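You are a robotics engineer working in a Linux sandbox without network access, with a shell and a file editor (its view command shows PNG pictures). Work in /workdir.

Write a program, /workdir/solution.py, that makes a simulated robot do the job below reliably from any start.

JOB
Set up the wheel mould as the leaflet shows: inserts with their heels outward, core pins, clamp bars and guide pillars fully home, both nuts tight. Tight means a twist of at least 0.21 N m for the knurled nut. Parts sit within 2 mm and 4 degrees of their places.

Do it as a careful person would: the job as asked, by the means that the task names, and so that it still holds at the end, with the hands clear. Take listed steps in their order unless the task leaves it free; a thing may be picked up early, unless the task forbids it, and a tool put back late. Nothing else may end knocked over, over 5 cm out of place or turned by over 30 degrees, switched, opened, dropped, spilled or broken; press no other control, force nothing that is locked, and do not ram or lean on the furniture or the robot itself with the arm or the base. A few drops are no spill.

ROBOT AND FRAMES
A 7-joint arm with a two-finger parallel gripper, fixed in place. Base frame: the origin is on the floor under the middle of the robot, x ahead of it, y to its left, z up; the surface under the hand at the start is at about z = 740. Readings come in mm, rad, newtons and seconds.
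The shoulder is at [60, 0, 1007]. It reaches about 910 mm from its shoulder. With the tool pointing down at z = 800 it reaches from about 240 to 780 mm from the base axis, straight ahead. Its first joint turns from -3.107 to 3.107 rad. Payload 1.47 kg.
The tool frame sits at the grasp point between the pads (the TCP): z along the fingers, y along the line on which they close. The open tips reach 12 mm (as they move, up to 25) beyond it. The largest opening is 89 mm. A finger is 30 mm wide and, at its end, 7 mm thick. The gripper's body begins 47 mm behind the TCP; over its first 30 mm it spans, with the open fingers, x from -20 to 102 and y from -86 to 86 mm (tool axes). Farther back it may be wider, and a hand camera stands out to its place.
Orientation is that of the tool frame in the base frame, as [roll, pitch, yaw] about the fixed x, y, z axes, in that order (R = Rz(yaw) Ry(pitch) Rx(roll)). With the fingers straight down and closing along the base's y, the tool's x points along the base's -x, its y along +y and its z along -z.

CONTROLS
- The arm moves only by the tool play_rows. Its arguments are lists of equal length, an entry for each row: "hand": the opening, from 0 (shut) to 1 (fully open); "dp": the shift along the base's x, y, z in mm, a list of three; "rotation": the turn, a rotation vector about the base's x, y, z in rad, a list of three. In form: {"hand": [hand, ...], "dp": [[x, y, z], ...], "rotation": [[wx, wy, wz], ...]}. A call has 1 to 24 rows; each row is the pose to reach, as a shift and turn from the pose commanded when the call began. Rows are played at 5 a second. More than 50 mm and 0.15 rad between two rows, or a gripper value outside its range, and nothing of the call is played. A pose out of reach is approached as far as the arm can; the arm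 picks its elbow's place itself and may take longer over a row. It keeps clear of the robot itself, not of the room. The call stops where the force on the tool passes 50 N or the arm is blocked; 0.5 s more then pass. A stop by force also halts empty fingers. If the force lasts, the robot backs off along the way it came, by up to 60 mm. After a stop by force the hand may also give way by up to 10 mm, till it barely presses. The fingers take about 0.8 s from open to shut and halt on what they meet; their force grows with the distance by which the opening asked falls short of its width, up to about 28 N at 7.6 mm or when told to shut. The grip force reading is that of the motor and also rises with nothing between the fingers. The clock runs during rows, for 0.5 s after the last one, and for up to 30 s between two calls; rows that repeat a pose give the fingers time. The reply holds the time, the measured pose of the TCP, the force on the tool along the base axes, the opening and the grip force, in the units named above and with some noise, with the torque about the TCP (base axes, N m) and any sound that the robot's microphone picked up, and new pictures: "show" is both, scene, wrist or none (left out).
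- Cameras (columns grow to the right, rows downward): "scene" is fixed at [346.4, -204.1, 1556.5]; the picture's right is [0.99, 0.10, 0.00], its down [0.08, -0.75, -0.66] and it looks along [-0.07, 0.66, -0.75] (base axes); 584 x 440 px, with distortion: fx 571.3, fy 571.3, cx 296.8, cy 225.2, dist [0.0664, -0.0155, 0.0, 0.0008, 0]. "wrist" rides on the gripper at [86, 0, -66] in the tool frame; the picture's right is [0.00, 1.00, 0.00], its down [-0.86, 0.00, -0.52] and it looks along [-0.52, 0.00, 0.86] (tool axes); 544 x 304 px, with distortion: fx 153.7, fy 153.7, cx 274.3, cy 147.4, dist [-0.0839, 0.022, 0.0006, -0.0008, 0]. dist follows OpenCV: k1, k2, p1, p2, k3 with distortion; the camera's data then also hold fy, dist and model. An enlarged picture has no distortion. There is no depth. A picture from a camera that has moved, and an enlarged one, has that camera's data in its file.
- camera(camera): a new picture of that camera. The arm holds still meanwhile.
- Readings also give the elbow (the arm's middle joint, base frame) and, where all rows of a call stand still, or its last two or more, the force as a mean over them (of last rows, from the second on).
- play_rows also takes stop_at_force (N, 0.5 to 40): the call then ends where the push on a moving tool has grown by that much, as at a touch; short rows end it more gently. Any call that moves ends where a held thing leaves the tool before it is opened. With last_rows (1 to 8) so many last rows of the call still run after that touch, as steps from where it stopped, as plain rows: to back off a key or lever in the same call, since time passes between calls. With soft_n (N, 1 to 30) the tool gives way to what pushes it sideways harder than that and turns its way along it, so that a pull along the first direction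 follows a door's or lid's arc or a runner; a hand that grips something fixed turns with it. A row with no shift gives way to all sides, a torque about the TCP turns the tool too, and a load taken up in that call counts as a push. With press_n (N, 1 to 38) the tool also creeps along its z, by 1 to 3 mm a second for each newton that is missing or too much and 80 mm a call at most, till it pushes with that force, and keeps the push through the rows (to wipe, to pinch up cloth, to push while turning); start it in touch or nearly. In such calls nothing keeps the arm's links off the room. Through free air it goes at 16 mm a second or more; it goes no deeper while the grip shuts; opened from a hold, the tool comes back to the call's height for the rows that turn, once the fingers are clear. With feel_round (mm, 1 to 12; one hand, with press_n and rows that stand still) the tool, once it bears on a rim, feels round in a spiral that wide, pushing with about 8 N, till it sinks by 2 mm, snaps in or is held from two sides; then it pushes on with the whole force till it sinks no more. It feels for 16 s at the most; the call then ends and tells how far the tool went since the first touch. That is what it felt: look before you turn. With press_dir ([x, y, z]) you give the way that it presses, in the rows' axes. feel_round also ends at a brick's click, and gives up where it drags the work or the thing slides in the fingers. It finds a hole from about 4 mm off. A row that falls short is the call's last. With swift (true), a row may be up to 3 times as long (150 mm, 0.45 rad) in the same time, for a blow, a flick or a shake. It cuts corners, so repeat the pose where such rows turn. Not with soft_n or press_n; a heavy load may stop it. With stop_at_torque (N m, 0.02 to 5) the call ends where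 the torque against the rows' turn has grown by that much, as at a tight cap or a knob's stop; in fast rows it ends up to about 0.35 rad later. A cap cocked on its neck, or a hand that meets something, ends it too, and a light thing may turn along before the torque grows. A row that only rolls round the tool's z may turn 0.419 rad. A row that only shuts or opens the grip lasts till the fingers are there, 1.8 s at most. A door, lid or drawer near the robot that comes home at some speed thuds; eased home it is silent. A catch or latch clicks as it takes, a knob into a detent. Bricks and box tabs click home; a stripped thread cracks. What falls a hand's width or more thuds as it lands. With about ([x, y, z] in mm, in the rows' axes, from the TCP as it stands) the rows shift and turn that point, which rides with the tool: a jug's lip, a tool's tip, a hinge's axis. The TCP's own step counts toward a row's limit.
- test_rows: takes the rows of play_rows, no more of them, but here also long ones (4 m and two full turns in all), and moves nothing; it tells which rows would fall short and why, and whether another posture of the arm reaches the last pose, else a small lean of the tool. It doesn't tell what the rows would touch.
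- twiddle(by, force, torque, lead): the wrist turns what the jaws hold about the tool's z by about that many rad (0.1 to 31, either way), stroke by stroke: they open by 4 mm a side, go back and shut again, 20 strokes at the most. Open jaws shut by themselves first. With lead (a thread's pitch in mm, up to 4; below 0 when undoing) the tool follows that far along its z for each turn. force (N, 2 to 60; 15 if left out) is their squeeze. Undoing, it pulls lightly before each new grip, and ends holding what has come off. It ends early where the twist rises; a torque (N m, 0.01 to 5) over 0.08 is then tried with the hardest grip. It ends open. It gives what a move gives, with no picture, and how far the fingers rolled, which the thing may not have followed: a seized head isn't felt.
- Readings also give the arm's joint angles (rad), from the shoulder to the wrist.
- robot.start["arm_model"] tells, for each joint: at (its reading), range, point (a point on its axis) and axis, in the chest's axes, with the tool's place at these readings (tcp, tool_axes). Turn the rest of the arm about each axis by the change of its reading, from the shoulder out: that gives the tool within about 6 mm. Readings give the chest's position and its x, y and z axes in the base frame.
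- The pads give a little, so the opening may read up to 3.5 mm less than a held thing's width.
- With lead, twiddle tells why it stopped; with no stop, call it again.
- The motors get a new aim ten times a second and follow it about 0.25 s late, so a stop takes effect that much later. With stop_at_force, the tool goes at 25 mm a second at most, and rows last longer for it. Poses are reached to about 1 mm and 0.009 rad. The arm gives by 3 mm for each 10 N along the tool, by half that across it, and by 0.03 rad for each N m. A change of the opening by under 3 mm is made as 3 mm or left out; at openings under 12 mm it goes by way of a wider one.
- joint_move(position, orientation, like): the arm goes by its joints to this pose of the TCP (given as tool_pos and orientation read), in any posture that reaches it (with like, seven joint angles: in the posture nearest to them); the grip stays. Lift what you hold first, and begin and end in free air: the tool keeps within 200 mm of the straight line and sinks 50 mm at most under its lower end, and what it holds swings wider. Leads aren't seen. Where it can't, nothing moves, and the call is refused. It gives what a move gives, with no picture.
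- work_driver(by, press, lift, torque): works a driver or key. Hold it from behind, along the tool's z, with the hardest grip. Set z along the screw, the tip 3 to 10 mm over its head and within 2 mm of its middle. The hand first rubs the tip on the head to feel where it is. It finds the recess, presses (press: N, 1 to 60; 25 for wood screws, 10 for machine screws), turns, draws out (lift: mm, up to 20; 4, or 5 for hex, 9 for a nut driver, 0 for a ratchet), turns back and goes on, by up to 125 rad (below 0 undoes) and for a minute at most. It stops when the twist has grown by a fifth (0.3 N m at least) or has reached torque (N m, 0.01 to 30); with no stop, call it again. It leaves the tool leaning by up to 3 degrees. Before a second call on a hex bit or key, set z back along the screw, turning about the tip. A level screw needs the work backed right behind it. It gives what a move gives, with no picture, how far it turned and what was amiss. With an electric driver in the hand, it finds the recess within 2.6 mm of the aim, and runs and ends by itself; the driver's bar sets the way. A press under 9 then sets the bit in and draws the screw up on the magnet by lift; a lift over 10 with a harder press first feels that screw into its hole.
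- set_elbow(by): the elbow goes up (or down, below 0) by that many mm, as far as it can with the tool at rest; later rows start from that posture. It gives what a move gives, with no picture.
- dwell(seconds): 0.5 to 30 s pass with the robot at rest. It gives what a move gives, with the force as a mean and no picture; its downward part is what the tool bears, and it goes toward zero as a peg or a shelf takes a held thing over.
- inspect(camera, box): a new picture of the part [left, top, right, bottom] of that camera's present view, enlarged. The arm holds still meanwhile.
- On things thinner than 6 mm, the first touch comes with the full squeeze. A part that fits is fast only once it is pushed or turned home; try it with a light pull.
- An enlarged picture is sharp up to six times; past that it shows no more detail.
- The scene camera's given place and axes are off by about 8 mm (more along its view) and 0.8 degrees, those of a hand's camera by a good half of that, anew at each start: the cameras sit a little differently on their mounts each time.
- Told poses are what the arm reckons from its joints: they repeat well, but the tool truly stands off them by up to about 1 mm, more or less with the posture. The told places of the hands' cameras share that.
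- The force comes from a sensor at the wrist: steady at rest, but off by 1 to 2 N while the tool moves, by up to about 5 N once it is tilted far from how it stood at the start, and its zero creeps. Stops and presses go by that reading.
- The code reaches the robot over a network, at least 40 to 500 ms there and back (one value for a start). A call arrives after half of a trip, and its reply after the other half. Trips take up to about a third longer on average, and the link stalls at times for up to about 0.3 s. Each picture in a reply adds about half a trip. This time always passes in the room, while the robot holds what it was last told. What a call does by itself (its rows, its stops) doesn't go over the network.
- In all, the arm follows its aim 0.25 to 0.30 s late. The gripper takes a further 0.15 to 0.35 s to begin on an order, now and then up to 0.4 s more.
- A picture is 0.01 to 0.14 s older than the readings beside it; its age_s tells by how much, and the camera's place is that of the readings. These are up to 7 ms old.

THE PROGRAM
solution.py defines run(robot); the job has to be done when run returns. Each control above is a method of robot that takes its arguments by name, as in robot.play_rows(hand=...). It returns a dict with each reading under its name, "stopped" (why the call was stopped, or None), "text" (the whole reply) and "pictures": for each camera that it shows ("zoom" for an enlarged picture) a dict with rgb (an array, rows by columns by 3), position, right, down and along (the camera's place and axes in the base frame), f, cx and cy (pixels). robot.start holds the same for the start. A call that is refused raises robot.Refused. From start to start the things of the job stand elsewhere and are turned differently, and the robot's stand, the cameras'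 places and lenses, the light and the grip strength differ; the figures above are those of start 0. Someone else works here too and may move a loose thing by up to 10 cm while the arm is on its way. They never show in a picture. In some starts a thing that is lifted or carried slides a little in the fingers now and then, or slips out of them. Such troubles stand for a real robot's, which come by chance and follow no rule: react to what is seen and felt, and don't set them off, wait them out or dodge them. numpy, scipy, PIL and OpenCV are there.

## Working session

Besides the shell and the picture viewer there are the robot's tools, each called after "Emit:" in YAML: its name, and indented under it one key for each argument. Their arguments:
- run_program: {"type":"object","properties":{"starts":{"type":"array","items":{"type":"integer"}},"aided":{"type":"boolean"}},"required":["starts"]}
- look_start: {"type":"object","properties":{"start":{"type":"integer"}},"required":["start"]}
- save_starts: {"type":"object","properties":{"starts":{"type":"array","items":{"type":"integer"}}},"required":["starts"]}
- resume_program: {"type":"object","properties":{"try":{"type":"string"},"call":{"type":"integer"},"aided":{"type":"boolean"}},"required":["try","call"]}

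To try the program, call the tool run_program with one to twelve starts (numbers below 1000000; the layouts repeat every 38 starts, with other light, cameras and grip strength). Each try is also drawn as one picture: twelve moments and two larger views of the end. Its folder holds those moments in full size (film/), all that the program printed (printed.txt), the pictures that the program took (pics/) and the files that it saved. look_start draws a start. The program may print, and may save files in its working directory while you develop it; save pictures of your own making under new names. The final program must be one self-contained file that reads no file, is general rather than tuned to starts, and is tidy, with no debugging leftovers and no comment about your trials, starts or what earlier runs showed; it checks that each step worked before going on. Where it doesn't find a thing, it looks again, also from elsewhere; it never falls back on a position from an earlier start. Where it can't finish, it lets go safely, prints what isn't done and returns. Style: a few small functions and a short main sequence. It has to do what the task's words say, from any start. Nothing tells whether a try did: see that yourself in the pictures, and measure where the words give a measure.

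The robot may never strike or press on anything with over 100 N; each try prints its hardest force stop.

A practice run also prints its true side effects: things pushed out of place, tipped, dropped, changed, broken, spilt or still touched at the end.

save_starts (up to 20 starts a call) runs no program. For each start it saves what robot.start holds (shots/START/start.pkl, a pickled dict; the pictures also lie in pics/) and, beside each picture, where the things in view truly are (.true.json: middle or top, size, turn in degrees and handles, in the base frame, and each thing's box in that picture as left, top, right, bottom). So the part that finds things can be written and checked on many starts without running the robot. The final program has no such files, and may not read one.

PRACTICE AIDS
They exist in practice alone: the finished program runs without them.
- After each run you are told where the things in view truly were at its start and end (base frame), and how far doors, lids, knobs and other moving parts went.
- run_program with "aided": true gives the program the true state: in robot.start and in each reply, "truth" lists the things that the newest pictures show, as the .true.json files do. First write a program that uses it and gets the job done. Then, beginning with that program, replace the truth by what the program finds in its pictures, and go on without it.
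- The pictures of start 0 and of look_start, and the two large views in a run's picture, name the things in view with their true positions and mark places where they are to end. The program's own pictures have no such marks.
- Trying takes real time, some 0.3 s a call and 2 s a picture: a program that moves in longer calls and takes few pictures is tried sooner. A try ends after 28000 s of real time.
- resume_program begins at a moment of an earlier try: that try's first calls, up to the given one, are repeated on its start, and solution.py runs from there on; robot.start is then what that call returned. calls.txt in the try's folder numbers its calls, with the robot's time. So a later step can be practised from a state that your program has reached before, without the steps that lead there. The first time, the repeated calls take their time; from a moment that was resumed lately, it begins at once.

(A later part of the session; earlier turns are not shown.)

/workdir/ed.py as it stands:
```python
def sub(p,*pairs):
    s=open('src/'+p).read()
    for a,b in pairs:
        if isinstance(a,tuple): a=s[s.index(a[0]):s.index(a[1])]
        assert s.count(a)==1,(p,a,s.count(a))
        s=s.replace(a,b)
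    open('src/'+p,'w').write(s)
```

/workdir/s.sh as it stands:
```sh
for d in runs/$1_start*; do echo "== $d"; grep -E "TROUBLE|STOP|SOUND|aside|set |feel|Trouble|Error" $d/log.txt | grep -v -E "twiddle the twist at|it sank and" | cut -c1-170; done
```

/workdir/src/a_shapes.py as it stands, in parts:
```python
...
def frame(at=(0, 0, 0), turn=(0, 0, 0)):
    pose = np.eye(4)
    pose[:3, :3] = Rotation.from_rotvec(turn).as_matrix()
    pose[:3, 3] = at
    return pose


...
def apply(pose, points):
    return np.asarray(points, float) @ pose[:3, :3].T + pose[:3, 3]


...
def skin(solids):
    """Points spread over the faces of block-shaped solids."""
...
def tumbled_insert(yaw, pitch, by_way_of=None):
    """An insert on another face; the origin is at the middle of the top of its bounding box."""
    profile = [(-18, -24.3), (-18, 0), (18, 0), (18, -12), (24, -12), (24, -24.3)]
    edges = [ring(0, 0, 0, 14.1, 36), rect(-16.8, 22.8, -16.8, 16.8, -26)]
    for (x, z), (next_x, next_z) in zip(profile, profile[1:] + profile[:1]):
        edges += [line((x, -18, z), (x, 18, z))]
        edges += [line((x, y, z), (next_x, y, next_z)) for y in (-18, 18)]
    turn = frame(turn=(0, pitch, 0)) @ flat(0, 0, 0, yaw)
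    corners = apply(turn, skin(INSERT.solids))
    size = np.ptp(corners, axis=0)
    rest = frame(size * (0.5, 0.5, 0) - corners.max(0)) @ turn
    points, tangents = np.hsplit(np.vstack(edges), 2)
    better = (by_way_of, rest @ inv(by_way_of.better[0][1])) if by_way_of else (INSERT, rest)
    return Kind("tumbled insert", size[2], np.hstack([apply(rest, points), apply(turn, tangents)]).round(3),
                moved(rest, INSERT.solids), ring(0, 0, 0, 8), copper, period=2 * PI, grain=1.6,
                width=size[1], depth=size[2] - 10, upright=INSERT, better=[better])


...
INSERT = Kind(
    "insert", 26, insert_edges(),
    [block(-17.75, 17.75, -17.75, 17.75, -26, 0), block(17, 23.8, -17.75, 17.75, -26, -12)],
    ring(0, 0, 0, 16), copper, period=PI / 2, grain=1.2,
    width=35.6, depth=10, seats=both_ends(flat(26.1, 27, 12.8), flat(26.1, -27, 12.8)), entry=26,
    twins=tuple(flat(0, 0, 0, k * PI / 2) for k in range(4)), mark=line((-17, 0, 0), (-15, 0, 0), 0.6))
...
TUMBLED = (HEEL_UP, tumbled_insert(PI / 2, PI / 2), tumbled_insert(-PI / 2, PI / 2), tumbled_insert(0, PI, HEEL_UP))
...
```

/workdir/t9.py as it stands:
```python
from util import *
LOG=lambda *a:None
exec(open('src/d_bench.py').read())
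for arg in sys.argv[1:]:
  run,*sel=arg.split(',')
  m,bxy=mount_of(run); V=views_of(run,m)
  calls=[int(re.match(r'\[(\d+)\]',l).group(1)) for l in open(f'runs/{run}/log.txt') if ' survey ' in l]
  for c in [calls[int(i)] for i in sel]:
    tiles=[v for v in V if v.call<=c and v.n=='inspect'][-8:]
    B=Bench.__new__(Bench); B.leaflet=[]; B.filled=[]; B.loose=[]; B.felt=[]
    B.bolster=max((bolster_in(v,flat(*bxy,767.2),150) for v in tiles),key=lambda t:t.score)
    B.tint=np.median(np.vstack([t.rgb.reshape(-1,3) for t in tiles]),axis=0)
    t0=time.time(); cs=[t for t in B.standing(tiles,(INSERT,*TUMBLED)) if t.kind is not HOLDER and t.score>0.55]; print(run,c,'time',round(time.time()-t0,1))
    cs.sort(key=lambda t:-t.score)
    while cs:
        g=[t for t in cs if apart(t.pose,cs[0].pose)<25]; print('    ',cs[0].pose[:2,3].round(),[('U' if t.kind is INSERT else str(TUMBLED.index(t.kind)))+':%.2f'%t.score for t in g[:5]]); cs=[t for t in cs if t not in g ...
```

Emit:
run_program:
  starts: [76,77,78,79,80,81,82,83,84,85]

```text
start 76: the program ran to its end; ended at 956 s after 432 calls; force stops 0; side effects: none; picture: runs/021_start76/film.png
truly, at the start (base frame, mm): cavity insert middle [216.0, 623.0, 753.0], turned -172.0 degrees; core pin middle [397.0, 193.0, 755.0], turned 119.0 degrees; cavity insert middle [179.0, 508.0, 753.0], turned 107.0 degrees; core pin middle [368.0, 271.0, 755.0], turned -170.0 degrees; cavity insert middle [135.0, 669.0, 753.0], turned -144.0 degrees; core pin middle [462.0, 200.0, 755.0], turned -81.0 degrees; cavity insert middle [59.0, 424.0, 753.0], turned 33.0 degrees; core pin middle [322.0, 164.0, 755.0], turned -140.0 degrees; clamp bar middle [125.0, 385.0, 746.0], turned 141.0 degrees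; guide pillar middle [117.0, 471.0, 775.0], turned -82.0 degrees; clamp bar middle [231.0, 280.0, 746.0], turned 133.0 degrees; guide pillar middle [13.0, 466.0, 775.0], turned -10.0 degrees; knurled nut middle [283.0, 213.0, 747.0], turned 117.0 degrees; knurled nut middle [583.0, 284.0, 747.0], turned 136.0 degrees; core pin holder middle [491.0, 301.0, 750.0], turned -45.0 degrees; mould bolster middle [323.0, 423.0, 767.0], turned -45.0 degrees
truly, at the end (base frame, mm): cavity insert middle [357.0, 416.0, 767.0], turned -45.0 degrees; core pin middle [355.0, 418.0, 775.0], turned -166.0 degrees; cavity insert middle [278.0, 419.0, 767.0], turned 135.0 degrees; core pin middle [318.0, 454.0, 775.0], turned -94.0 degrees; cavity insert middle [319.0, 378.0, 767.0], turned -45.0 degrees; core pin middle [281.0, 417.0, 775.0], turned -97.0 degrees; cavity insert middle [316.0, 457.0, 767.0], turned 135.0 degrees; core pin middle [317.0, 380.0, 775.0], turned -64.0 degrees; clamp bar middle [358.0, 377.0, 774.0], turned -44.0 degrees; guide pillar middle [227.0, 446.0, 779.0], turned -157.0 degrees; clamp bar middle [277.0, 458.0, 774.0], turned 135.0 degrees; guide pillar middle [409.0, 389.0, 779.0], turned 5.0 degrees; knurled nut middle [276.0, 460.0, 787.0], turned 169.0 degrees; knurled nut middle [360.0, 375.0, 787.0], turned -170.0 degrees; mould bolster middle [323.0, 423.0, 767.0], turned -45.0 degrees; core pin holder middle [491.0, 301.0, 750.0], turned -45.0 degrees
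The wheel mould is set up.
real 728 calls 433

start 77: the program ran to its end; ended at 1219 s after 500 calls; force stops 0; side effects: none; picture: runs/021_start77/film.png
truly, at the start (base frame, mm): cavity insert middle [414.0, 243.0, 753.0], turned -178.0 degrees; core pin middle [585.0, 231.0, 755.0], turned -1.0 degrees; cavity insert middle [83.0, 534.0, 753.0], turned 118.0 degrees; core pin middle [563.0, 432.0, 755.0], turned 19.0 degrees; cavity insert middle [231.0, 648.0, 753.0], turned 157.0 degrees; core pin middle [515.0, 481.0, 755.0], turned -138.0 degrees; cavity insert middle [299.0, 532.0, 753.0], turned 58.0 degrees; core pin middle [546.0, 383.0, 755.0], turned 18.0 degrees; clamp bar middle [308.0, 285.0, 746.0], turned 7.0 degrees; guide pillar middle [191.0, 426.0, 775.0], turned -13.0 degrees; clamp bar middle [464.0, 150.0, 746.0], turned -3.0 degrees; guide pillar middle [122.0, 486.0, 775.0], turned -40.0 degrees; knurled nut middle [494.0, 254.0, 747.0], turned -109.0 degrees; knurled nut middle [715.0, 347.0, 747.0], turned -62.0 degrees; core pin holder middle [562.0, 301.0, 750.0], turned -45.0 degrees; mould bolster middle [394.0, 423.0, 767.0], turned -45.0 degrees
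truly, at the end (base frame, mm): cavity insert middle [390.0, 378.0, 767.0], turned -45.0 degrees; core pin middle [426.0, 418.0, 775.0], turned 74.0 degrees; cavity insert middle [349.0, 419.0, 767.0], turned 135.0 degrees; core pin middle [389.0, 455.0, 775.0], turned 33.0 degrees; cavity insert middle [387.0, 457.0, 767.0], turned 135.0 degrees; core pin middle [388.0, 380.0, 775.0], turned -123.0 degrees; cavity insert middle [428.0, 416.0, 767.0], turned -45.0 degrees; core pin middle [351.0, 417.0, 775.0], turned -27.0 degrees; clamp bar middle [429.0, 376.0, 774.0], turned -45.0 degrees; guide pillar middle [297.0, 446.0, 779.0], turned 33.0 degrees; clamp bar middle [348.0, 458.0, 774.0], turned 135.0 degrees; guide pillar middle [480.0, 389.0, 779.0], turned -145.0 degrees; knurled nut middle [431.0, 375.0, 787.0], turned -62.0 degrees; knurled nut middle [346.0, 460.0, 787.0], turned -108.0 degrees; mould bolster middle [394.0, 423.0, 767.0], turned -45.0 degrees; core pin holder middle [562.0, 301.0, 750.0], turned -45.0 degrees
The wheel mould is set up.
real 870 calls 501

start 78: the program ran to its end; ended at 1021 s after 494 calls; force stops 0; side effects: none; picture: runs/021_start78/film.png
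truly, at the start (base frame, mm): cavity insert middle [151.0, 477.0, 753.0], turned -149.0 degrees; core pin middle [267.0, 657.0, 755.0], turned 98.0 degrees; cavity insert middle [215.0, 762.0, 753.0], turned -28.0 degrees; core pin middle [646.0, 420.0, 755.0], turned -69.0 degrees; cavity insert middle [323.0, 734.0, 753.0], turned 120.0 degrees; core pin middle [570.0, 309.0, 755.0], turned 48.0 degrees; cavity insert middle [81.0, 562.0, 753.0], turned 12.0 degrees; core pin middle [608.0, 391.0, 755.0], turned -33.0 degrees; clamp bar middle [248.0, 463.0, 746.0], turned -138.0 degrees; guide pillar middle [155.0, 584.0, 775.0], turned -71.0 degrees; clamp bar middle [380.0, 337.0, 746.0], turned 111.0 degrees; guide pillar middle [88.0, 650.0, 775.0], turned -24.0 degrees; knurled nut middle [570.0, 487.0, 747.0], turned 149.0 degrees; knurled nut middle [406.0, 253.0, 747.0], turned 104.0 degrees; mould bolster middle [359.0, 529.0, 767.0], turned -45.0 degrees; core pin holder middle [527.0, 407.0, 750.0], turned -45.0 degrees
truly, at the end (base frame, mm): cavity insert middle [355.0, 484.0, 767.0], turned -45.0 degrees; core pin middle [391.0, 524.0, 775.0], turned 23.0 degrees; cavity insert middle [393.0, 522.0, 767.0], turned -45.0 degrees; core pin middle [352.0, 486.0, 775.0], turned 7.0 degrees; cavity insert middle [352.0, 563.0, 767.0], turned 135.0 degrees; core pin middle [316.0, 523.0, 775.0], turned 33.0 degrees; cavity insert middle [314.0, 525.0, 767.0], turned 135.0 degrees; core pin middle [354.0, 561.0, 775.0], turned -48.0 degrees; clamp bar middle [394.0, 483.0, 774.0], turned -45.0 degrees; guide pillar middle [444.0, 495.0, 779.0], turned -145.0 degrees; clamp bar middle [313.0, 564.0, 774.0], turned 134.0 degrees; guide pillar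 middle [262.0, 553.0, 779.0], turned -99.0 degrees; knurled nut middle [396.0, 481.0, 787.0], turned 87.0 degrees; knurled nut middle [311.0, 566.0, 787.0], turned 64.0 degrees; mould bolster middle [359.0, 529.0, 767.0], turned -45.0 degrees; core pin holder middle [527.0, 407.0, 750.0], turned -45.0 degrees
The wheel mould is set up.
real 780 calls 495

start 79: the program ran to its end; ended at 120 s after 66 calls; force stops 0; side effects: none; picture: runs/021_start79/film.png
truly, at the start (base frame, mm): cavity insert middle [315.0, 377.0, 753.0], turned 75.0 degrees; core pin middle [427.0, -176.0, 755.0], turned 177.0 degrees; cavity insert middle [436.0, 224.0, 753.0], turned 39.0 degrees; core pin middle [599.0, 178.0, 755.0], turned 43.0 degrees; cavity insert middle [556.0, 299.0, 753.0], turned -13.0 degrees; core pin middle [361.0, -45.0, 755.0], turned -179.0 degrees; cavity insert middle [297.0, 231.0, 753.0], turned 34.0 degrees; core pin middle [607.0, -72.0, 755.0], turned -116.0 degrees; clamp bar middle [333.0, -124.0, 746.0], turned 72.0 degrees; guide pillar middle [263.0, 172.0, 775.0], turned -88.0 degrees; clamp bar middle [318.0, 100.0, 746.0], turned -118.0 degrees; guide pillar middle [411.0, 298.0, 775.0], turned -89.0 degrees; knurled nut middle [373.0, 16.0, 747.0], turned 145.0 degrees; knurled nut middle [418.0, -101.0, 747.0], turned 80.0 degrees; shipping label middle [525.0, 555.0, 815.0], turned -90.0 degrees; red tape gun middle [358.0, 584.0, 769.0], turned -70.0 degrees
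truly, at the end (base frame, mm): cavity insert middle [315.0, 377.0, 753.0], turned 75.0 degrees; core pin middle [427.0, -176.0, 755.0], turned 177.0 degrees; cavity insert middle [436.0, 224.0, 753.0], turned 39.0 degrees; core pin middle [599.0, 178.0, 755.0], turned 43.0 degrees; cavity insert middle [556.0, 299.0, 753.0], turned -13.0 degrees; core pin middle [361.0, -45.0, 755.0], turned -179.0 degrees; cavity insert middle [378.0, 245.0, 753.0], turned 34.0 degrees; core pin middle [607.0, -72.0, 755.0], turned -116.0 degrees; clamp bar middle [333.0, -124.0, 746.0], turned 72.0 degrees; guide pillar middle [263.0, 172.0, 775.0], turned -88.0 degrees; clamp bar middle [318.0, 100.0, 746.0], turned -118.0 degrees; guide pillar middle [411.0, 298.0, 775.0], turned -89.0 degrees; knurled nut middle [373.0, 16.0, 747.0], turned 145.0 degrees; knurled nut middle [418.0, -101.0, 747.0], turned 80.0 degrees; red tape gun middle [358.0, 584.0, 769.0], turned -70.0 degrees; shipping label middle [525.0, 555.0, 815.0], turned -90.0 degrees
, where)
ValueError: zero-size array to reduction operation maximum which has no identity

real 199 calls 67

start 80: the program ran to its end; ended at 1010 s after 466 calls; force stops 0; side effects: none; picture: runs/021_start80/film.png
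truly, at the start (base frame, mm): cavity insert middle [227.0, 393.0, 753.0], turned -21.0 degrees; core pin middle [428.0, 308.0, 755.0], turned -156.0 degrees; cavity insert middle [-11.0, 575.0, 753.0], turned -8.0 degrees; core pin middle [435.0, 483.0, 755.0], turned -131.0 degrees; cavity insert middle [249.0, 782.0, 753.0], turned 33.0 degrees; core pin middle [470.0, 314.0, 755.0], turned -105.0 degrees; cavity insert middle [130.0, 464.0, 753.0], turned -27.0 degrees; core pin middle [402.0, 375.0, 755.0], turned 158.0 degrees; clamp bar middle [91.0, 701.0, 746.0], turned -160.0 degrees; guide pillar middle [102.0, 581.0, 775.0], turned -59.0 degrees; clamp bar middle [334.0, 322.0, 746.0], turned -42.0 degrees; guide pillar middle [124.0, 543.0, 775.0], turned -36.0 degrees; knurled nut middle [362.0, 222.0, 747.0], turned -117.0 degrees; knurled nut middle [567.0, 386.0, 747.0], turned -47.0 degrees; core pin holder middle [456.0, 407.0, 750.0], turned -45.0 degrees; mould bolster middle [288.0, 529.0, 767.0], turned -45.0 degrees
truly, at the end (base frame, mm): cavity insert middle [243.0, 525.0, 767.0], turned 135.0 degrees; core pin middle [320.0, 525.0, 775.0], turned -80.0 degrees; cavity insert middle [284.0, 484.0, 767.0], turned -45.0 degrees; core pin middle [282.0, 486.0, 775.0], turned -56.0 degrees; cavity insert middle [281.0, 563.0, 767.0], turned 135.0 degrees; core pin middle [283.0, 561.0, 775.0], turned -31.0 degrees; cavity insert middle [322.0, 522.0, 767.0], turned -45.0 degrees; core pin middle [245.0, 523.0, 775.0], turned -127.0 degrees; clamp bar middle [242.0, 564.0, 774.0], turned 134.0 degrees; guide pillar middle [191.0, 552.0, 779.0], turned -6.0 degrees; clamp bar middle [323.0, 483.0, 774.0], turned -45.0 degrees; guide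 pillar middle [374.0, 495.0, 779.0], turned -21.0 degrees; knurled nut middle [240.0, 566.0, 787.0], turned -155.0 degrees; knurled nut middle [325.0, 481.0, 787.0], turned 34.0 degrees; mould bolster middle [288.0, 529.0, 767.0], turned -45.0 degrees; core pin holder middle [456.0, 407.0, 750.0], turned -45.0 degrees
The wheel mould is set up.
real 774 calls 467

start 81: the program ran to its end; ended at 1070 s after 479 calls; force stops 0; side effects: none; picture: runs/021_start81/film.png
truly, at the start (base frame, mm): cavity insert middle [268.0, 293.0, 753.0], turned 27.0 degrees; core pin middle [583.0, 205.0, 755.0], turned 35.0 degrees; cavity insert middle [235.0, 521.0, 753.0], turned 25.0 degrees; core pin middle [405.0, 239.0, 755.0], turned -146.0 degrees; cavity insert middle [202.0, 377.0, 753.0], turned -113.0 degrees; core pin middle [666.0, 303.0, 755.0], turned -138.0 degrees; cavity insert middle [110.0, 546.0, 753.0], turned 101.0 degrees; core pin middle [265.0, 180.0, 755.0], turned -65.0 degrees; clamp bar middle [219.0, 252.0, 746.0], turned -140.0 degrees; guide pillar middle [122.0, 322.0, 775.0], turned -58.0 degrees; clamp bar middle [493.0, 155.0, 746.0], turned -101.0 degrees; guide pillar middle [221.0, 431.0, 775.0], turned -41.0 degrees; knurled nut middle [374.0, 164.0, 747.0], turned 23.0 degrees; knurled nut middle [696.0, 340.0, 747.0], turned -127.0 degrees; red tape gun middle [-90.0, 666.0, 769.0], turned -25.0 degrees; shipping label middle [49.0, 764.0, 815.0], turned -45.0 degrees
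truly, at the end (base frame, mm): cavity insert middle [352.0, 421.0, 767.0], turned 135.0 degrees; core pin middle [354.0, 420.0, 775.0], turned 20.0 degrees; cavity insert middle [393.0, 380.0, 767.0], turned -45.0 degrees; core pin middle [353.0, 345.0, 775.0], turned -71.0 degrees; cavity insert middle [355.0, 343.0, 767.0], turned -45.0 degrees; core pin middle [391.0, 383.0, 775.0], turned -63.0 degrees; cavity insert middle [314.0, 383.0, 767.0], turned 135.0 degrees; core pin middle [316.0, 381.0, 775.0], turned -110.0 degrees; clamp bar middle [313.0, 422.0, 774.0], turned 135.0 degrees; guide pillar middle [262.0, 411.0, 779.0], turned -133.0 degrees; clamp bar middle [394.0, 341.0, 774.0], turned -45.0 degrees; guide pillar middle [445.0, 353.0, 779.0], turned -26.0 degrees; knurled nut middle [396.0, 340.0, 787.0], turned 77.0 degrees; knurled nut middle [311.0, 424.0, 787.0], turned -165.0 degrees; mould bolster middle [359.0, 387.0, 767.0], turned -45.0 degrees; core pin holder middle [527.0, 265.0, 750.0], turned -45.0 degrees
The wheel mould is set up.
real 811 calls 480

start 82: the program ran to its end; ended at 947 s after 458 calls; force stops 0; side effects: none; picture: runs/021_start82/film.png
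truly, at the start (base frame, mm): cavity insert middle [218.0, 557.0, 753.0], turned 127.0 degrees; core pin middle [553.0, 340.0, 755.0], turned -122.0 degrees; cavity insert middle [30.0, 464.0, 753.0], turned 121.0 degrees; core pin middle [430.0, 118.0, 755.0], turned -174.0 degrees; cavity insert middle [318.0, 549.0, 753.0], turned -53.0 degrees; core pin middle [589.0, 170.0, 755.0], turned 143.0 degrees; cavity insert middle [94.0, 387.0, 753.0], turned 170.0 degrees; core pin middle [586.0, 386.0, 755.0], turned -151.0 degrees; clamp bar middle [405.0, 247.0, 746.0], turned 131.0 degrees; guide pillar middle [203.0, 356.0, 775.0], turned -17.0 degrees; clamp bar middle [309.0, 185.0, 746.0], turned -1.0 degrees; guide pillar middle [204.0, 453.0, 775.0], turned -54.0 degrees; knurled nut middle [225.0, 260.0, 747.0], turned -102.0 degrees; knurled nut middle [492.0, 174.0, 747.0], turned 79.0 degrees; core pin holder middle [527.0, 265.0, 750.0], turned -45.0 degrees; mould bolster middle [359.0, 387.0, 767.0], turned -45.0 degrees
truly, at the end (base frame, mm): cavity insert middle [352.0, 421.0, 767.0], turned 135.0 degrees; core pin middle [391.0, 383.0, 775.0], turned -47.0 degrees; cavity insert middle [314.0, 383.0, 767.0], turned 135.0 degrees; core pin middle [317.0, 381.0, 775.0], turned 171.0 degrees; cavity insert middle [355.0, 343.0, 767.0], turned -45.0 degrees; core pin middle [354.0, 419.0, 775.0], turned 128.0 degrees; cavity insert middle [393.0, 381.0, 767.0], turned -45.0 degrees; core pin middle [353.0, 345.0, 775.0], turned -76.0 degrees; clamp bar middle [313.0, 422.0, 774.0], turned 135.0 degrees; guide pillar middle [444.0, 353.0, 779.0], turned -2.0 degrees; clamp bar middle [394.0, 341.0, 774.0], turned -45.0 degrees; guide pillar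 middle [262.0, 411.0, 779.0], turned -10.0 degrees; knurled nut middle [396.0, 340.0, 787.0], turned -79.0 degrees; knurled nut middle [311.0, 424.0, 787.0], turned 41.0 degrees; mould bolster middle [359.0, 387.0, 767.0], turned -45.0 degrees; core pin holder middle [527.0, 265.0, 750.0], turned -45.0 degrees
The wheel mould is set up.
real 711 calls 459

start 83: the program ran to its end; ended at 257 s after 168 calls; force stops 0; side effects: none; picture: runs/021_start83/film.png
truly, at the start (base frame, mm): cavity insert middle [374.0, 557.0, 753.0], turned 56.0 degrees; core pin middle [568.0, 130.0, 755.0], turned 127.0 degrees; cavity insert middle [298.0, 437.0, 753.0], turned -154.0 degrees; core pin middle [673.0, 222.0, 755.0], turned 99.0 degrees; cavity insert middle [389.0, 386.0, 753.0], turned -138.0 degrees; core pin middle [767.0, 101.0, 755.0], turned -140.0 degrees; cavity insert middle [232.0, 373.0, 753.0], turned 56.0 degrees; core pin middle [696.0, 60.0, 755.0], turned -106.0 degrees; clamp bar middle [286.0, 262.0, 746.0], turned 28.0 degrees; guide pillar middle [360.0, 177.0, 775.0], turned -77.0 degrees; clamp bar middle [529.0, 85.0, 746.0], turned 17.0 degrees; guide pillar middle [298.0, 329.0, 775.0], turned -35.0 degrees; knurled nut middle [470.0, 143.0, 747.0], turned 35.0 degrees; knurled nut middle [399.0, 250.0, 747.0], turned 96.0 degrees; mould bolster middle [536.0, 281.0, 767.0], turned -45.0 degrees
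truly, at the end (base frame, mm): cavity insert middle [532.0, 237.0, 767.0], turned -45.0 degrees; core pin middle [568.0, 130.0, 755.0], turned 127.0 degrees; cavity insert middle [529.0, 316.0, 767.0], turned 135.0 degrees; core pin middle [673.0, 222.0, 755.0], turned 99.0 degrees; cavity insert middle [490.0, 277.0, 767.0], turned 135.0 degrees; core pin middle [767.0, 101.0, 755.0], turned -140.0 degrees; cavity insert middle [300.0, 421.0, 753.0], turned 55.0 degrees; core pin middle [696.0, 60.0, 755.0], turned -106.0 degrees; clamp bar middle [286.0, 262.0, 746.0], turned 28.0 degrees; guide pillar middle [360.0, 177.0, 775.0], turned -77.0 degrees; clamp bar middle [529.0, 85.0, 746.0], turned 17.0 degrees; guide pillar middle [298.0, 329.0, 775.0], turned -35.0 degrees; knurled nut middle [470.0, 143.0, 747.0], turned 35.0 degrees; knurled nut middle [399.0, 250.0, 747.0], turned 96.0 degrees; red tape gun middle [87.0, 560.0, 769.0], turned -25.0 degrees; shipping label middle [226.0, 658.0, 815.0], turned -45.0 degrees
, where)
ValueError: zero-size array to reduction operation maximum which has no identity

real 282 calls 169

start 84: the program ran to its end; ended at 244 s after 170 calls; force stops 0; side effects: none; picture: runs/021_start84/film.png
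truly, at the start (base frame, mm): cavity insert middle [322.0, 386.0, 753.0], turned -41.0 degrees; core pin middle [379.0, 309.0, 755.0], turned 143.0 degrees; cavity insert middle [178.0, 779.0, 753.0], turned -15.0 degrees; core pin middle [419.0, 603.0, 755.0], turned -166.0 degrees; cavity insert middle [81.0, 588.0, 753.0], turned 72.0 degrees; core pin middle [344.0, 332.0, 755.0], turned -108.0 degrees; cavity insert middle [124.0, 481.0, 753.0], turned -39.0 degrees; core pin middle [326.0, 285.0, 755.0], turned 58.0 degrees; clamp bar middle [254.0, 359.0, 746.0], turned 39.0 degrees; guide pillar middle [186.0, 543.0, 775.0], turned -24.0 degrees; clamp bar middle [457.0, 362.0, 746.0], turned -50.0 degrees; guide pillar middle [205.0, 458.0, 775.0], turned -68.0 degrees; knurled nut middle [403.0, 204.0, 747.0], turned 138.0 degrees; knurled nut middle [591.0, 293.0, 747.0], turned 165.0 degrees; red tape gun middle [-54.0, 772.0, 769.0], turned -25.0 degrees; shipping label middle [85.0, 870.0, 815.0], turned -45.0 degrees
truly, at the end (base frame, mm): cavity insert middle [429.0, 487.0, 767.0], turned -45.0 degrees; core pin middle [379.0, 309.0, 755.0], turned 143.0 degrees; cavity insert middle [181.0, 771.0, 753.0], turned -17.0 degrees; cavity insert middle [350.0, 489.0, 767.0], turned 135.0 degrees; core pin middle [344.0, 332.0, 755.0], turned -108.0 degrees; cavity insert middle [390.0, 448.0, 767.0], turned -45.0 degrees; core pin middle [326.0, 285.0, 755.0], turned 58.0 degrees; clamp bar middle [254.0, 359.0, 746.0], turned 39.0 degrees; guide pillar middle [186.0, 543.0, 775.0], turned -24.0 degrees; clamp bar middle [457.0, 362.0, 746.0], turned -50.0 degrees; guide pillar middle [205.0, 458.0, 775.0], turned -68.0 degrees; knurled nut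 middle [403.0, 204.0, 747.0], turned 138.0 degrees; knurled nut middle [591.0, 293.0, 747.0], turned 165.0 degrees; red tape gun middle [-54.0, 772.0, 769.0], turned -25.0 degrees; shipping label middle [85.0, 870.0, 815.0], turned -45.0 degrees; label feeder middle [103.0, 888.0, 777.0], turned -45.0 degrees
, where)
ValueError: zero-size array to reduction operation maximum which has no identity

real 271 calls 171

start 85: the program ran to its end; ended at 1135 s after 506 calls; force stops 0; side effects: none; picture: runs/021_start85/film.png
truly, at the start (base frame, mm): cavity insert middle [148.0, 707.0, 753.0], turned -55.0 degrees; core pin middle [430.0, 221.0, 755.0], turned -164.0 degrees; cavity insert middle [-16.0, 485.0, 753.0], turned 118.0 degrees; core pin middle [408.0, 377.0, 755.0], turned -28.0 degrees; cavity insert middle [47.0, 606.0, 753.0], turned 0.0 degrees; core pin middle [332.0, 564.0, 755.0], turned 114.0 degrees; cavity insert middle [210.0, 627.0, 753.0], turned 169.0 degrees; core pin middle [170.0, 397.0, 755.0], turned 108.0 degrees; clamp bar middle [132.0, 335.0, 746.0], turned -128.0 degrees; guide pillar middle [32.0, 444.0, 775.0], turned -68.0 degrees; clamp bar middle [293.0, 200.0, 746.0], turned 100.0 degrees; guide pillar middle [90.0, 535.0, 775.0], turned -46.0 degrees; knurled nut middle [339.0, 288.0, 747.0], turned 33.0 degrees; knurled nut middle [384.0, 263.0, 747.0], turned 53.0 degrees; red tape gun middle [-161.0, 737.0, 769.0], turned -25.0 degrees; shipping label middle [-22.0, 834.0, 815.0], turned -45.0 degrees
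truly, at the end (base frame, mm): cavity insert middle [281.0, 492.0, 767.0], turned 135.0 degrees; core pin middle [245.0, 452.0, 775.0], turned -179.0 degrees; cavity insert middle [243.0, 454.0, 767.0], turned 135.0 degrees; core pin middle [320.0, 454.0, 775.0], turned -73.0 degrees; cavity insert middle [322.0, 452.0, 767.0], turned -45.0 degrees; core pin middle [283.0, 490.0, 775.0], turned 39.0 degrees; cavity insert middle [284.0, 413.0, 767.0], turned -45.0 degrees; core pin middle [282.0, 415.0, 775.0], turned 153.0 degrees; clamp bar middle [323.0, 412.0, 774.0], turned -45.0 degrees; guide pillar middle [374.0, 424.0, 779.0], turned -54.0 degrees; clamp bar middle [242.0, 493.0, 774.0], turned 135.0 degrees; guide pillar middle [192.0, 482.0, 779.0], turned -1.0 degrees; knurled nut middle [325.0, 410.0, 787.0], turned -34.0 degrees; knurled nut middle [240.0, 495.0, 787.0], turned 46.0 degrees; mould bolster middle [288.0, 458.0, 767.0], turned -45.0 degrees; core pin holder middle [456.0, 336.0, 750.0], turned -45.0 degrees
The wheel mould is set up.
real 832 calls 507
```

```bash
cd /workdir; for s in 79 83 84; do tail -28 runs/021_start$s/log.txt | cut -c1-170; done; sh s.sh 021
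```

```text
[59] elbow -0.37
[66] follow 0.98 [ 0.24 -0.32 -1.51]
[66] Traceback (most recent call last):
  File "solution.py", line 1342, in run
    try: _run(REC)
         ~~~~^^^^^
  File "solution.py", line 1314, in run
    fit_all(bench, kind)
    ~~~~~~~^^^^^^^^^^^^^
  File "solution.py", line 1282, in fit_all
    recover(bench, kind)
    ~~~~~~~^^^^^^^^^^^^^
  File "solution.py", line 1263, in recover
    bench.survey()
    ~~~~~~~~~~~~^^
  File "solution.py", line 878, in survey
    self.loose = self.pick_out(self.lying(tiles) + self.standing(tiles, (*STEPS, UPTURNED, *TUMBLED)))
                                                   ~~~~~~~~~~~~~^^^^^^^^^^^^^^^^^^^^^^^^^^^^^^^^^^^^^
  File "solution.py", line 901, in standing
    for guess in likely_places(kind, view, TABLE + kind.height, view.middle, 300, 40)
                 ~~~~~~~~~~~~~^^^^^^^^^^^^^^^^^^^^^^^^^^^^^^^^^^^^^^^^^^^^^^^^^^^^^^^
  File "solution.py", line 443, in likely_places
    half = int(norm(top[:, :2], axis=1).max() / grain) + 2
               ~~~~~~~~~~~~~~~~~~~~~~~~~~~~^^
    return umr_maximum(a, axis, None, out, keepdims, initial, where)
ValueError: zero-size array to reduction operation maximum which has no identity

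[167] elbow 0.83
[168] follow 0.94 [ 0.22  0.63 -0.83]
[168] Traceback (most recent call last):
  File "solution.py", line 1342, in run
    try: _run(REC)
         ~~~~^^^^^
  File "solution.py", line 1314, in run
    fit_all(bench, kind)
    ~~~~~~~^^^^^^^^^^^^^
  File "solution.py", line 1282, in fit_all
    recover(bench, kind)
    ~~~~~~~^^^^^^^^^^^^^
  File "solution.py", line 1263, in recover
    bench.survey()
    ~~~~~~~~~~~~^^
  File "solution.py", line 878, in survey
    self.loose = self.pick_out(self.lying(tiles) + self.standing(tiles, (*STEPS, UPTURNED, *TUMBLED)))
                                                   ~~~~~~~~~~~~~^^^^^^^^^^^^^^^^^^^^^^^^^^^^^^^^^^^^^
  File "solution.py", line 901, in standing
    for guess in likely_places(kind, view, TABLE + kind.height, view.middle, 300, 40)
                 ~~~~~~~~~~~~~^^^^^^^^^^^^^^^^^^^^^^^^^^^^^^^^^^^^^^^^^^^^^^^^^^^^^^^
  File "solution.py", line 443, in likely_places
    half = int(norm(top[:, :2], axis=1).max() / grain) + 2
               ~~~~~~~~~~~~~~~~~~~~~~~~~~~~^^
    return umr_maximum(a, axis, None, out, keepdims, initial, where)
ValueError: zero-size array to reduction operation maximum which has no identity

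[164] elbow -0.68
[170] follow 0.94 [-0.81  0.38  0.45]
[170] Traceback (most recent call last):
  File "solution.py", line 1342, in run
    try: _run(REC)
         ~~~~^^^^^
  File "solution.py", line 1314, in run
    fit_all(bench, kind)
    ~~~~~~~^^^^^^^^^^^^^
  File "solution.py", line 1282, in fit_all
    recover(bench, kind)
    ~~~~~~~^^^^^^^^^^^^^
  File "solution.py", line 1263, in recover
    bench.survey()
    ~~~~~~~~~~~~^^
  File "solution.py", line 878, in survey
    self.loose = self.pick_out(self.lying(tiles) + self.standing(tiles, (*STEPS, UPTURNED, *TUMBLED)))
                                                   ~~~~~~~~~~~~~^^^^^^^^^^^^^^^^^^^^^^^^^^^^^^^^^^^^^
  File "solution.py", line 901, in standing
    for guess in likely_places(kind, view, TABLE + kind.height, view.middle, 300, 40)
                 ~~~~~~~~~~~~~^^^^^^^^^^^^^^^^^^^^^^^^^^^^^^^^^^^^^^^^^^^^^^^^^^^^^^^
  File "solution.py", line 443, in likely_places
    half = int(norm(top[:, :2], axis=1).max() / grain) + 2
               ~~~~~~~~~~~~~~~~~~~~~~~~~~~~^^
    return umr_maximum(a, axis, None, out, keepdims, initial, where)
ValueError: zero-size array to reduction operation maximum which has no identity

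== runs/021_start76
== runs/021_start77
[298] TROUBLE the clamp bar is not where it was 31.8
[398] aside [-240.41   14.22] 0.01 0.25
[405] set True 0.37
== runs/021_start78
[104] aside [  70.57 -127.36] 1.12 0.65
[110] set True 1.15
[152] aside [240.25 -57.28] -0.64 0.35
[158] set True 0.65
[281] aside [  70.56 -127.36] 0.06 0.2
[287] set True -0.03
== runs/021_start79
[46] TROUBLE the insert is not where it was 42.5
ValueError: zero-size array to reduction operation maximum which has no identity
== runs/021_start80
[134] aside [  92.05 -134.26] -1.1 0.65
[141] set True 0.9
== runs/021_start81
[373] aside [-240.4   -56.64] 0.16 0.2
[382] set True 1.05
== runs/021_start82
== runs/021_start83
[146] TROUBLE the fingers missed the insert 42.9
ValueError: zero-size array to reduction operation maximum which has no identity
== runs/021_start84
[139] aside [-275.78 -106.03] 0.62 0.35
[140] STOP play_rows stopped in row 5: the held thing left the tool; the commanded pose is now the measured one
[140] TROUBLE the arm was stopped in row 5: the held thing left the tool 0.0
ValueError: zero-size array to reduction operation maximum which has no identity
== runs/021_start85
[144] aside [-247.39  -36.05] 0.04 0.2
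[150] set True 0.05
[328] TROUBLE the clamp bar is not where it was 32.0
```

```bash
cd /workdir; cat > e1.py <<'E'
from ed import sub
sub('a_shapes.py',
 (('    corners = apply(turn, skin(INSERT.solids))','    better = (by_way_of'),
'''    points, tangents = np.hsplit(np.vstack(edges), 2)
    size = np.ptp(apply(turn, points), axis=0)
    rest = frame(size * (0.5, 0.5, 0) - apply(turn, points).max(0)) @ turn
'''))
E
python3 e1.py; sh b.sh; python3 - <<'E'
from util import *
for k in TUMBLED: print(k.height,k.width,(k.edges[:,2]==0).sum(),len(k.edges))
E
OMP_NUM_THREADS=1 python3 t9.py 019_start42,3,4 019_start49,3,4 018_start10,2 019_start53,2 019_start39,2; sed -n '/13[0-9]\]/,/14[7]\]/p' runs/021_start83/log.txt | head -20; python3 c.py 021_start83 135 147
```

```text
1347 solution.py
42.0 36.0 36 274
36.000000000000014 42.00000000000001 49 274
36.000000000000014 42.00000000000001 49 274
26.000000000000007 36.0 56 274
019_start42 228 time 21.5
     [246. 781.] ['U:0.85', '3:0.60']
     [ 31. 594.] ['0:0.76', '1:0.65', '2:0.62', '1:0.57']
019_start42 260 time 22.3
     [ 31. 593.] ['0:0.88', '1:0.74', '2:0.72', '2:0.69', '0:0.62']
     [246. 781.] ['U:0.84', '3:0.64']
019_start49 182 time 21.2
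     [346. 413.] ['U:0.89', '3:0.61']
     [552. 462.] ['U:0.87', '3:0.67']
     [398. 178.] ['3:0.72']
019_start49 269 time 20.8
     [398. 178.] ['3:0.76']
018_start10 136 time 23.8
     [579. 378.] ['1:0.90', '2:0.68']
     [744.  77.] ['U:0.90', '3:0.60']
     [421. 235.] ['U:0.87', '3:0.63', '3:0.60']
     [438. 113.] ['U:0.84', '3:0.67', '3:0.58']
019_start53 110 time 25.1
     [201. 664.] ['U:0.87', '3:0.66', '1:0.56']
     [133. 638.] ['U:0.85', '3:0.72', '1:0.68', '2:0.62', '2:0.62']
     [338. 621.] ['U:0.84', '3:0.59']
     [ 60. 475.] ['2:0.79', '1:0.66', '0:0.61', '1:0.59']
     [494. 629.] ['3:0.58']
     [509. 319.] ['2:0.57', '1:0.55', '3:0.55']
019_start39 134 time 22.8
     [298. 529.] ['U:0.90', '3:0.76', '3:0.63', '0:0.60', '2:0.57']
     [234. 647.] ['U:0.89', '3:0.59']
     [427. 245.] ['U:0.82', '3:0.59']
     [ 81. 512.] ['0:0.81', '2:0.67']
[130] down False [-0.   -0.   -0.01]
[133] SEATED insert 3 0.96 [ 0.14 -0.32  0.21] 0.74
[137] sight 0.93 [-0.21 -0.13] -0.0
[138] GRASP insert 15.06 True [229.98 370.87] -0.17 0.0 7.14
[142] sight 0.94 [-0.42 -0.28] 0.0
[146] TROUBLE the fingers missed the insert 42.9
[150] elbow 0.63
[152] elbow 0.63
[167] elbow 0.83
[168] follow 0.94 [ 0.22  0.63 -0.83]
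[168] Traceback (most recent call last):
  File "solution.py", line 1342, in run
    try: _run(REC)
         ~~~~^^^^^
  File "solution.py", line 1314, in run
    fit_all(bench, kind)
    ~~~~~~~^^^^^^^^^^^^^
  File "solution.py", line 1282, in fit_all
    recover(bench, kind)
    ~~~~~~~^^^^^^^^^^^^^
135 play 3 [ 0.   0.  11.2] [531.0, 313.9, 848.9] F [-0.3, 0.3, -0.3] 42.9 [ 0.5   0.45  0.11  1.8  -0.06  0.9   1.41] 1248.0  []
136 play 18 [-301.2   56.8   51. ] [229.8, 370.4, 899.6] F [0.0, 0.0, -0.2] 42.9 [ 0.67 -0.13  0.47  2.38  0.07  0.88  0.11] 1303.9  []
139 play 2 [0. 0. 0.] [230.0, 370.5, 899.6] F [-0.2, 0.0, -0.2] 42.9 [ 0.67 -0.13  0.47  2.38  0.07  0.88  0.11] 1303.9  []
140 play 4 [ -0.    0.2 -50.7] [230.0, 370.9, 849.0] F [-0.1, 0.2, 0.1] 42.9 [ 0.66 -0.02  0.48  2.43  0.02  0.73  0.15] 1301.2  []
141 play 3 [ -0.   -0.  -29.3] [230.2, 371.5, 819.8] F [-0.2, -0.2, -0.3] 42.9 [ 0.66  0.06  0.48  2.46 -0.04  0.64  0.2 ] 1297.0  []
143 play 3 [ -0.5  -0.5 -18. ] [229.9, 370.8, 801.9] F [-0.4, -0.3, -0.7] 42.9 [ 0.66  0.11  0.47  2.47 -0.09  0.58  0.23] 1293.0  []
144 play 10 [ -0.1  -0.1 -22.1] [229.4, 370.4, 779.9] F [-0.3, 0.0, -0.1] 42.9 [ 0.68  0.17  0.45  2.48 -0.15  0.52  0.28] 1286.9  []
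145 play 2 [0. 0. 0.] [229.5, 370.4, 779.9] F [-0.3, -0.1, 0.0] 0.0 [ 0.68  0.17  0.45  2.48 -0.15  0.52  0.28] 1286.9  []
146 play 2 [0. 0. 0.] [229.5, 370.4, 779.9] F [-0.2, 0.0, 0.0] 42.9 [ 0.68  0.17  0.45  2.48 -0.15  0.52  0.28] 1286.9  []
147 play 6 [  0.    0.  120.1] [229.5, 370.3, 899.5] F [-0.1, 0.0, -0.3] 42.9 [ 0.65 -0.13  0.48  2.38  0.08  0.89  0.1 ] 1304.1  []
```

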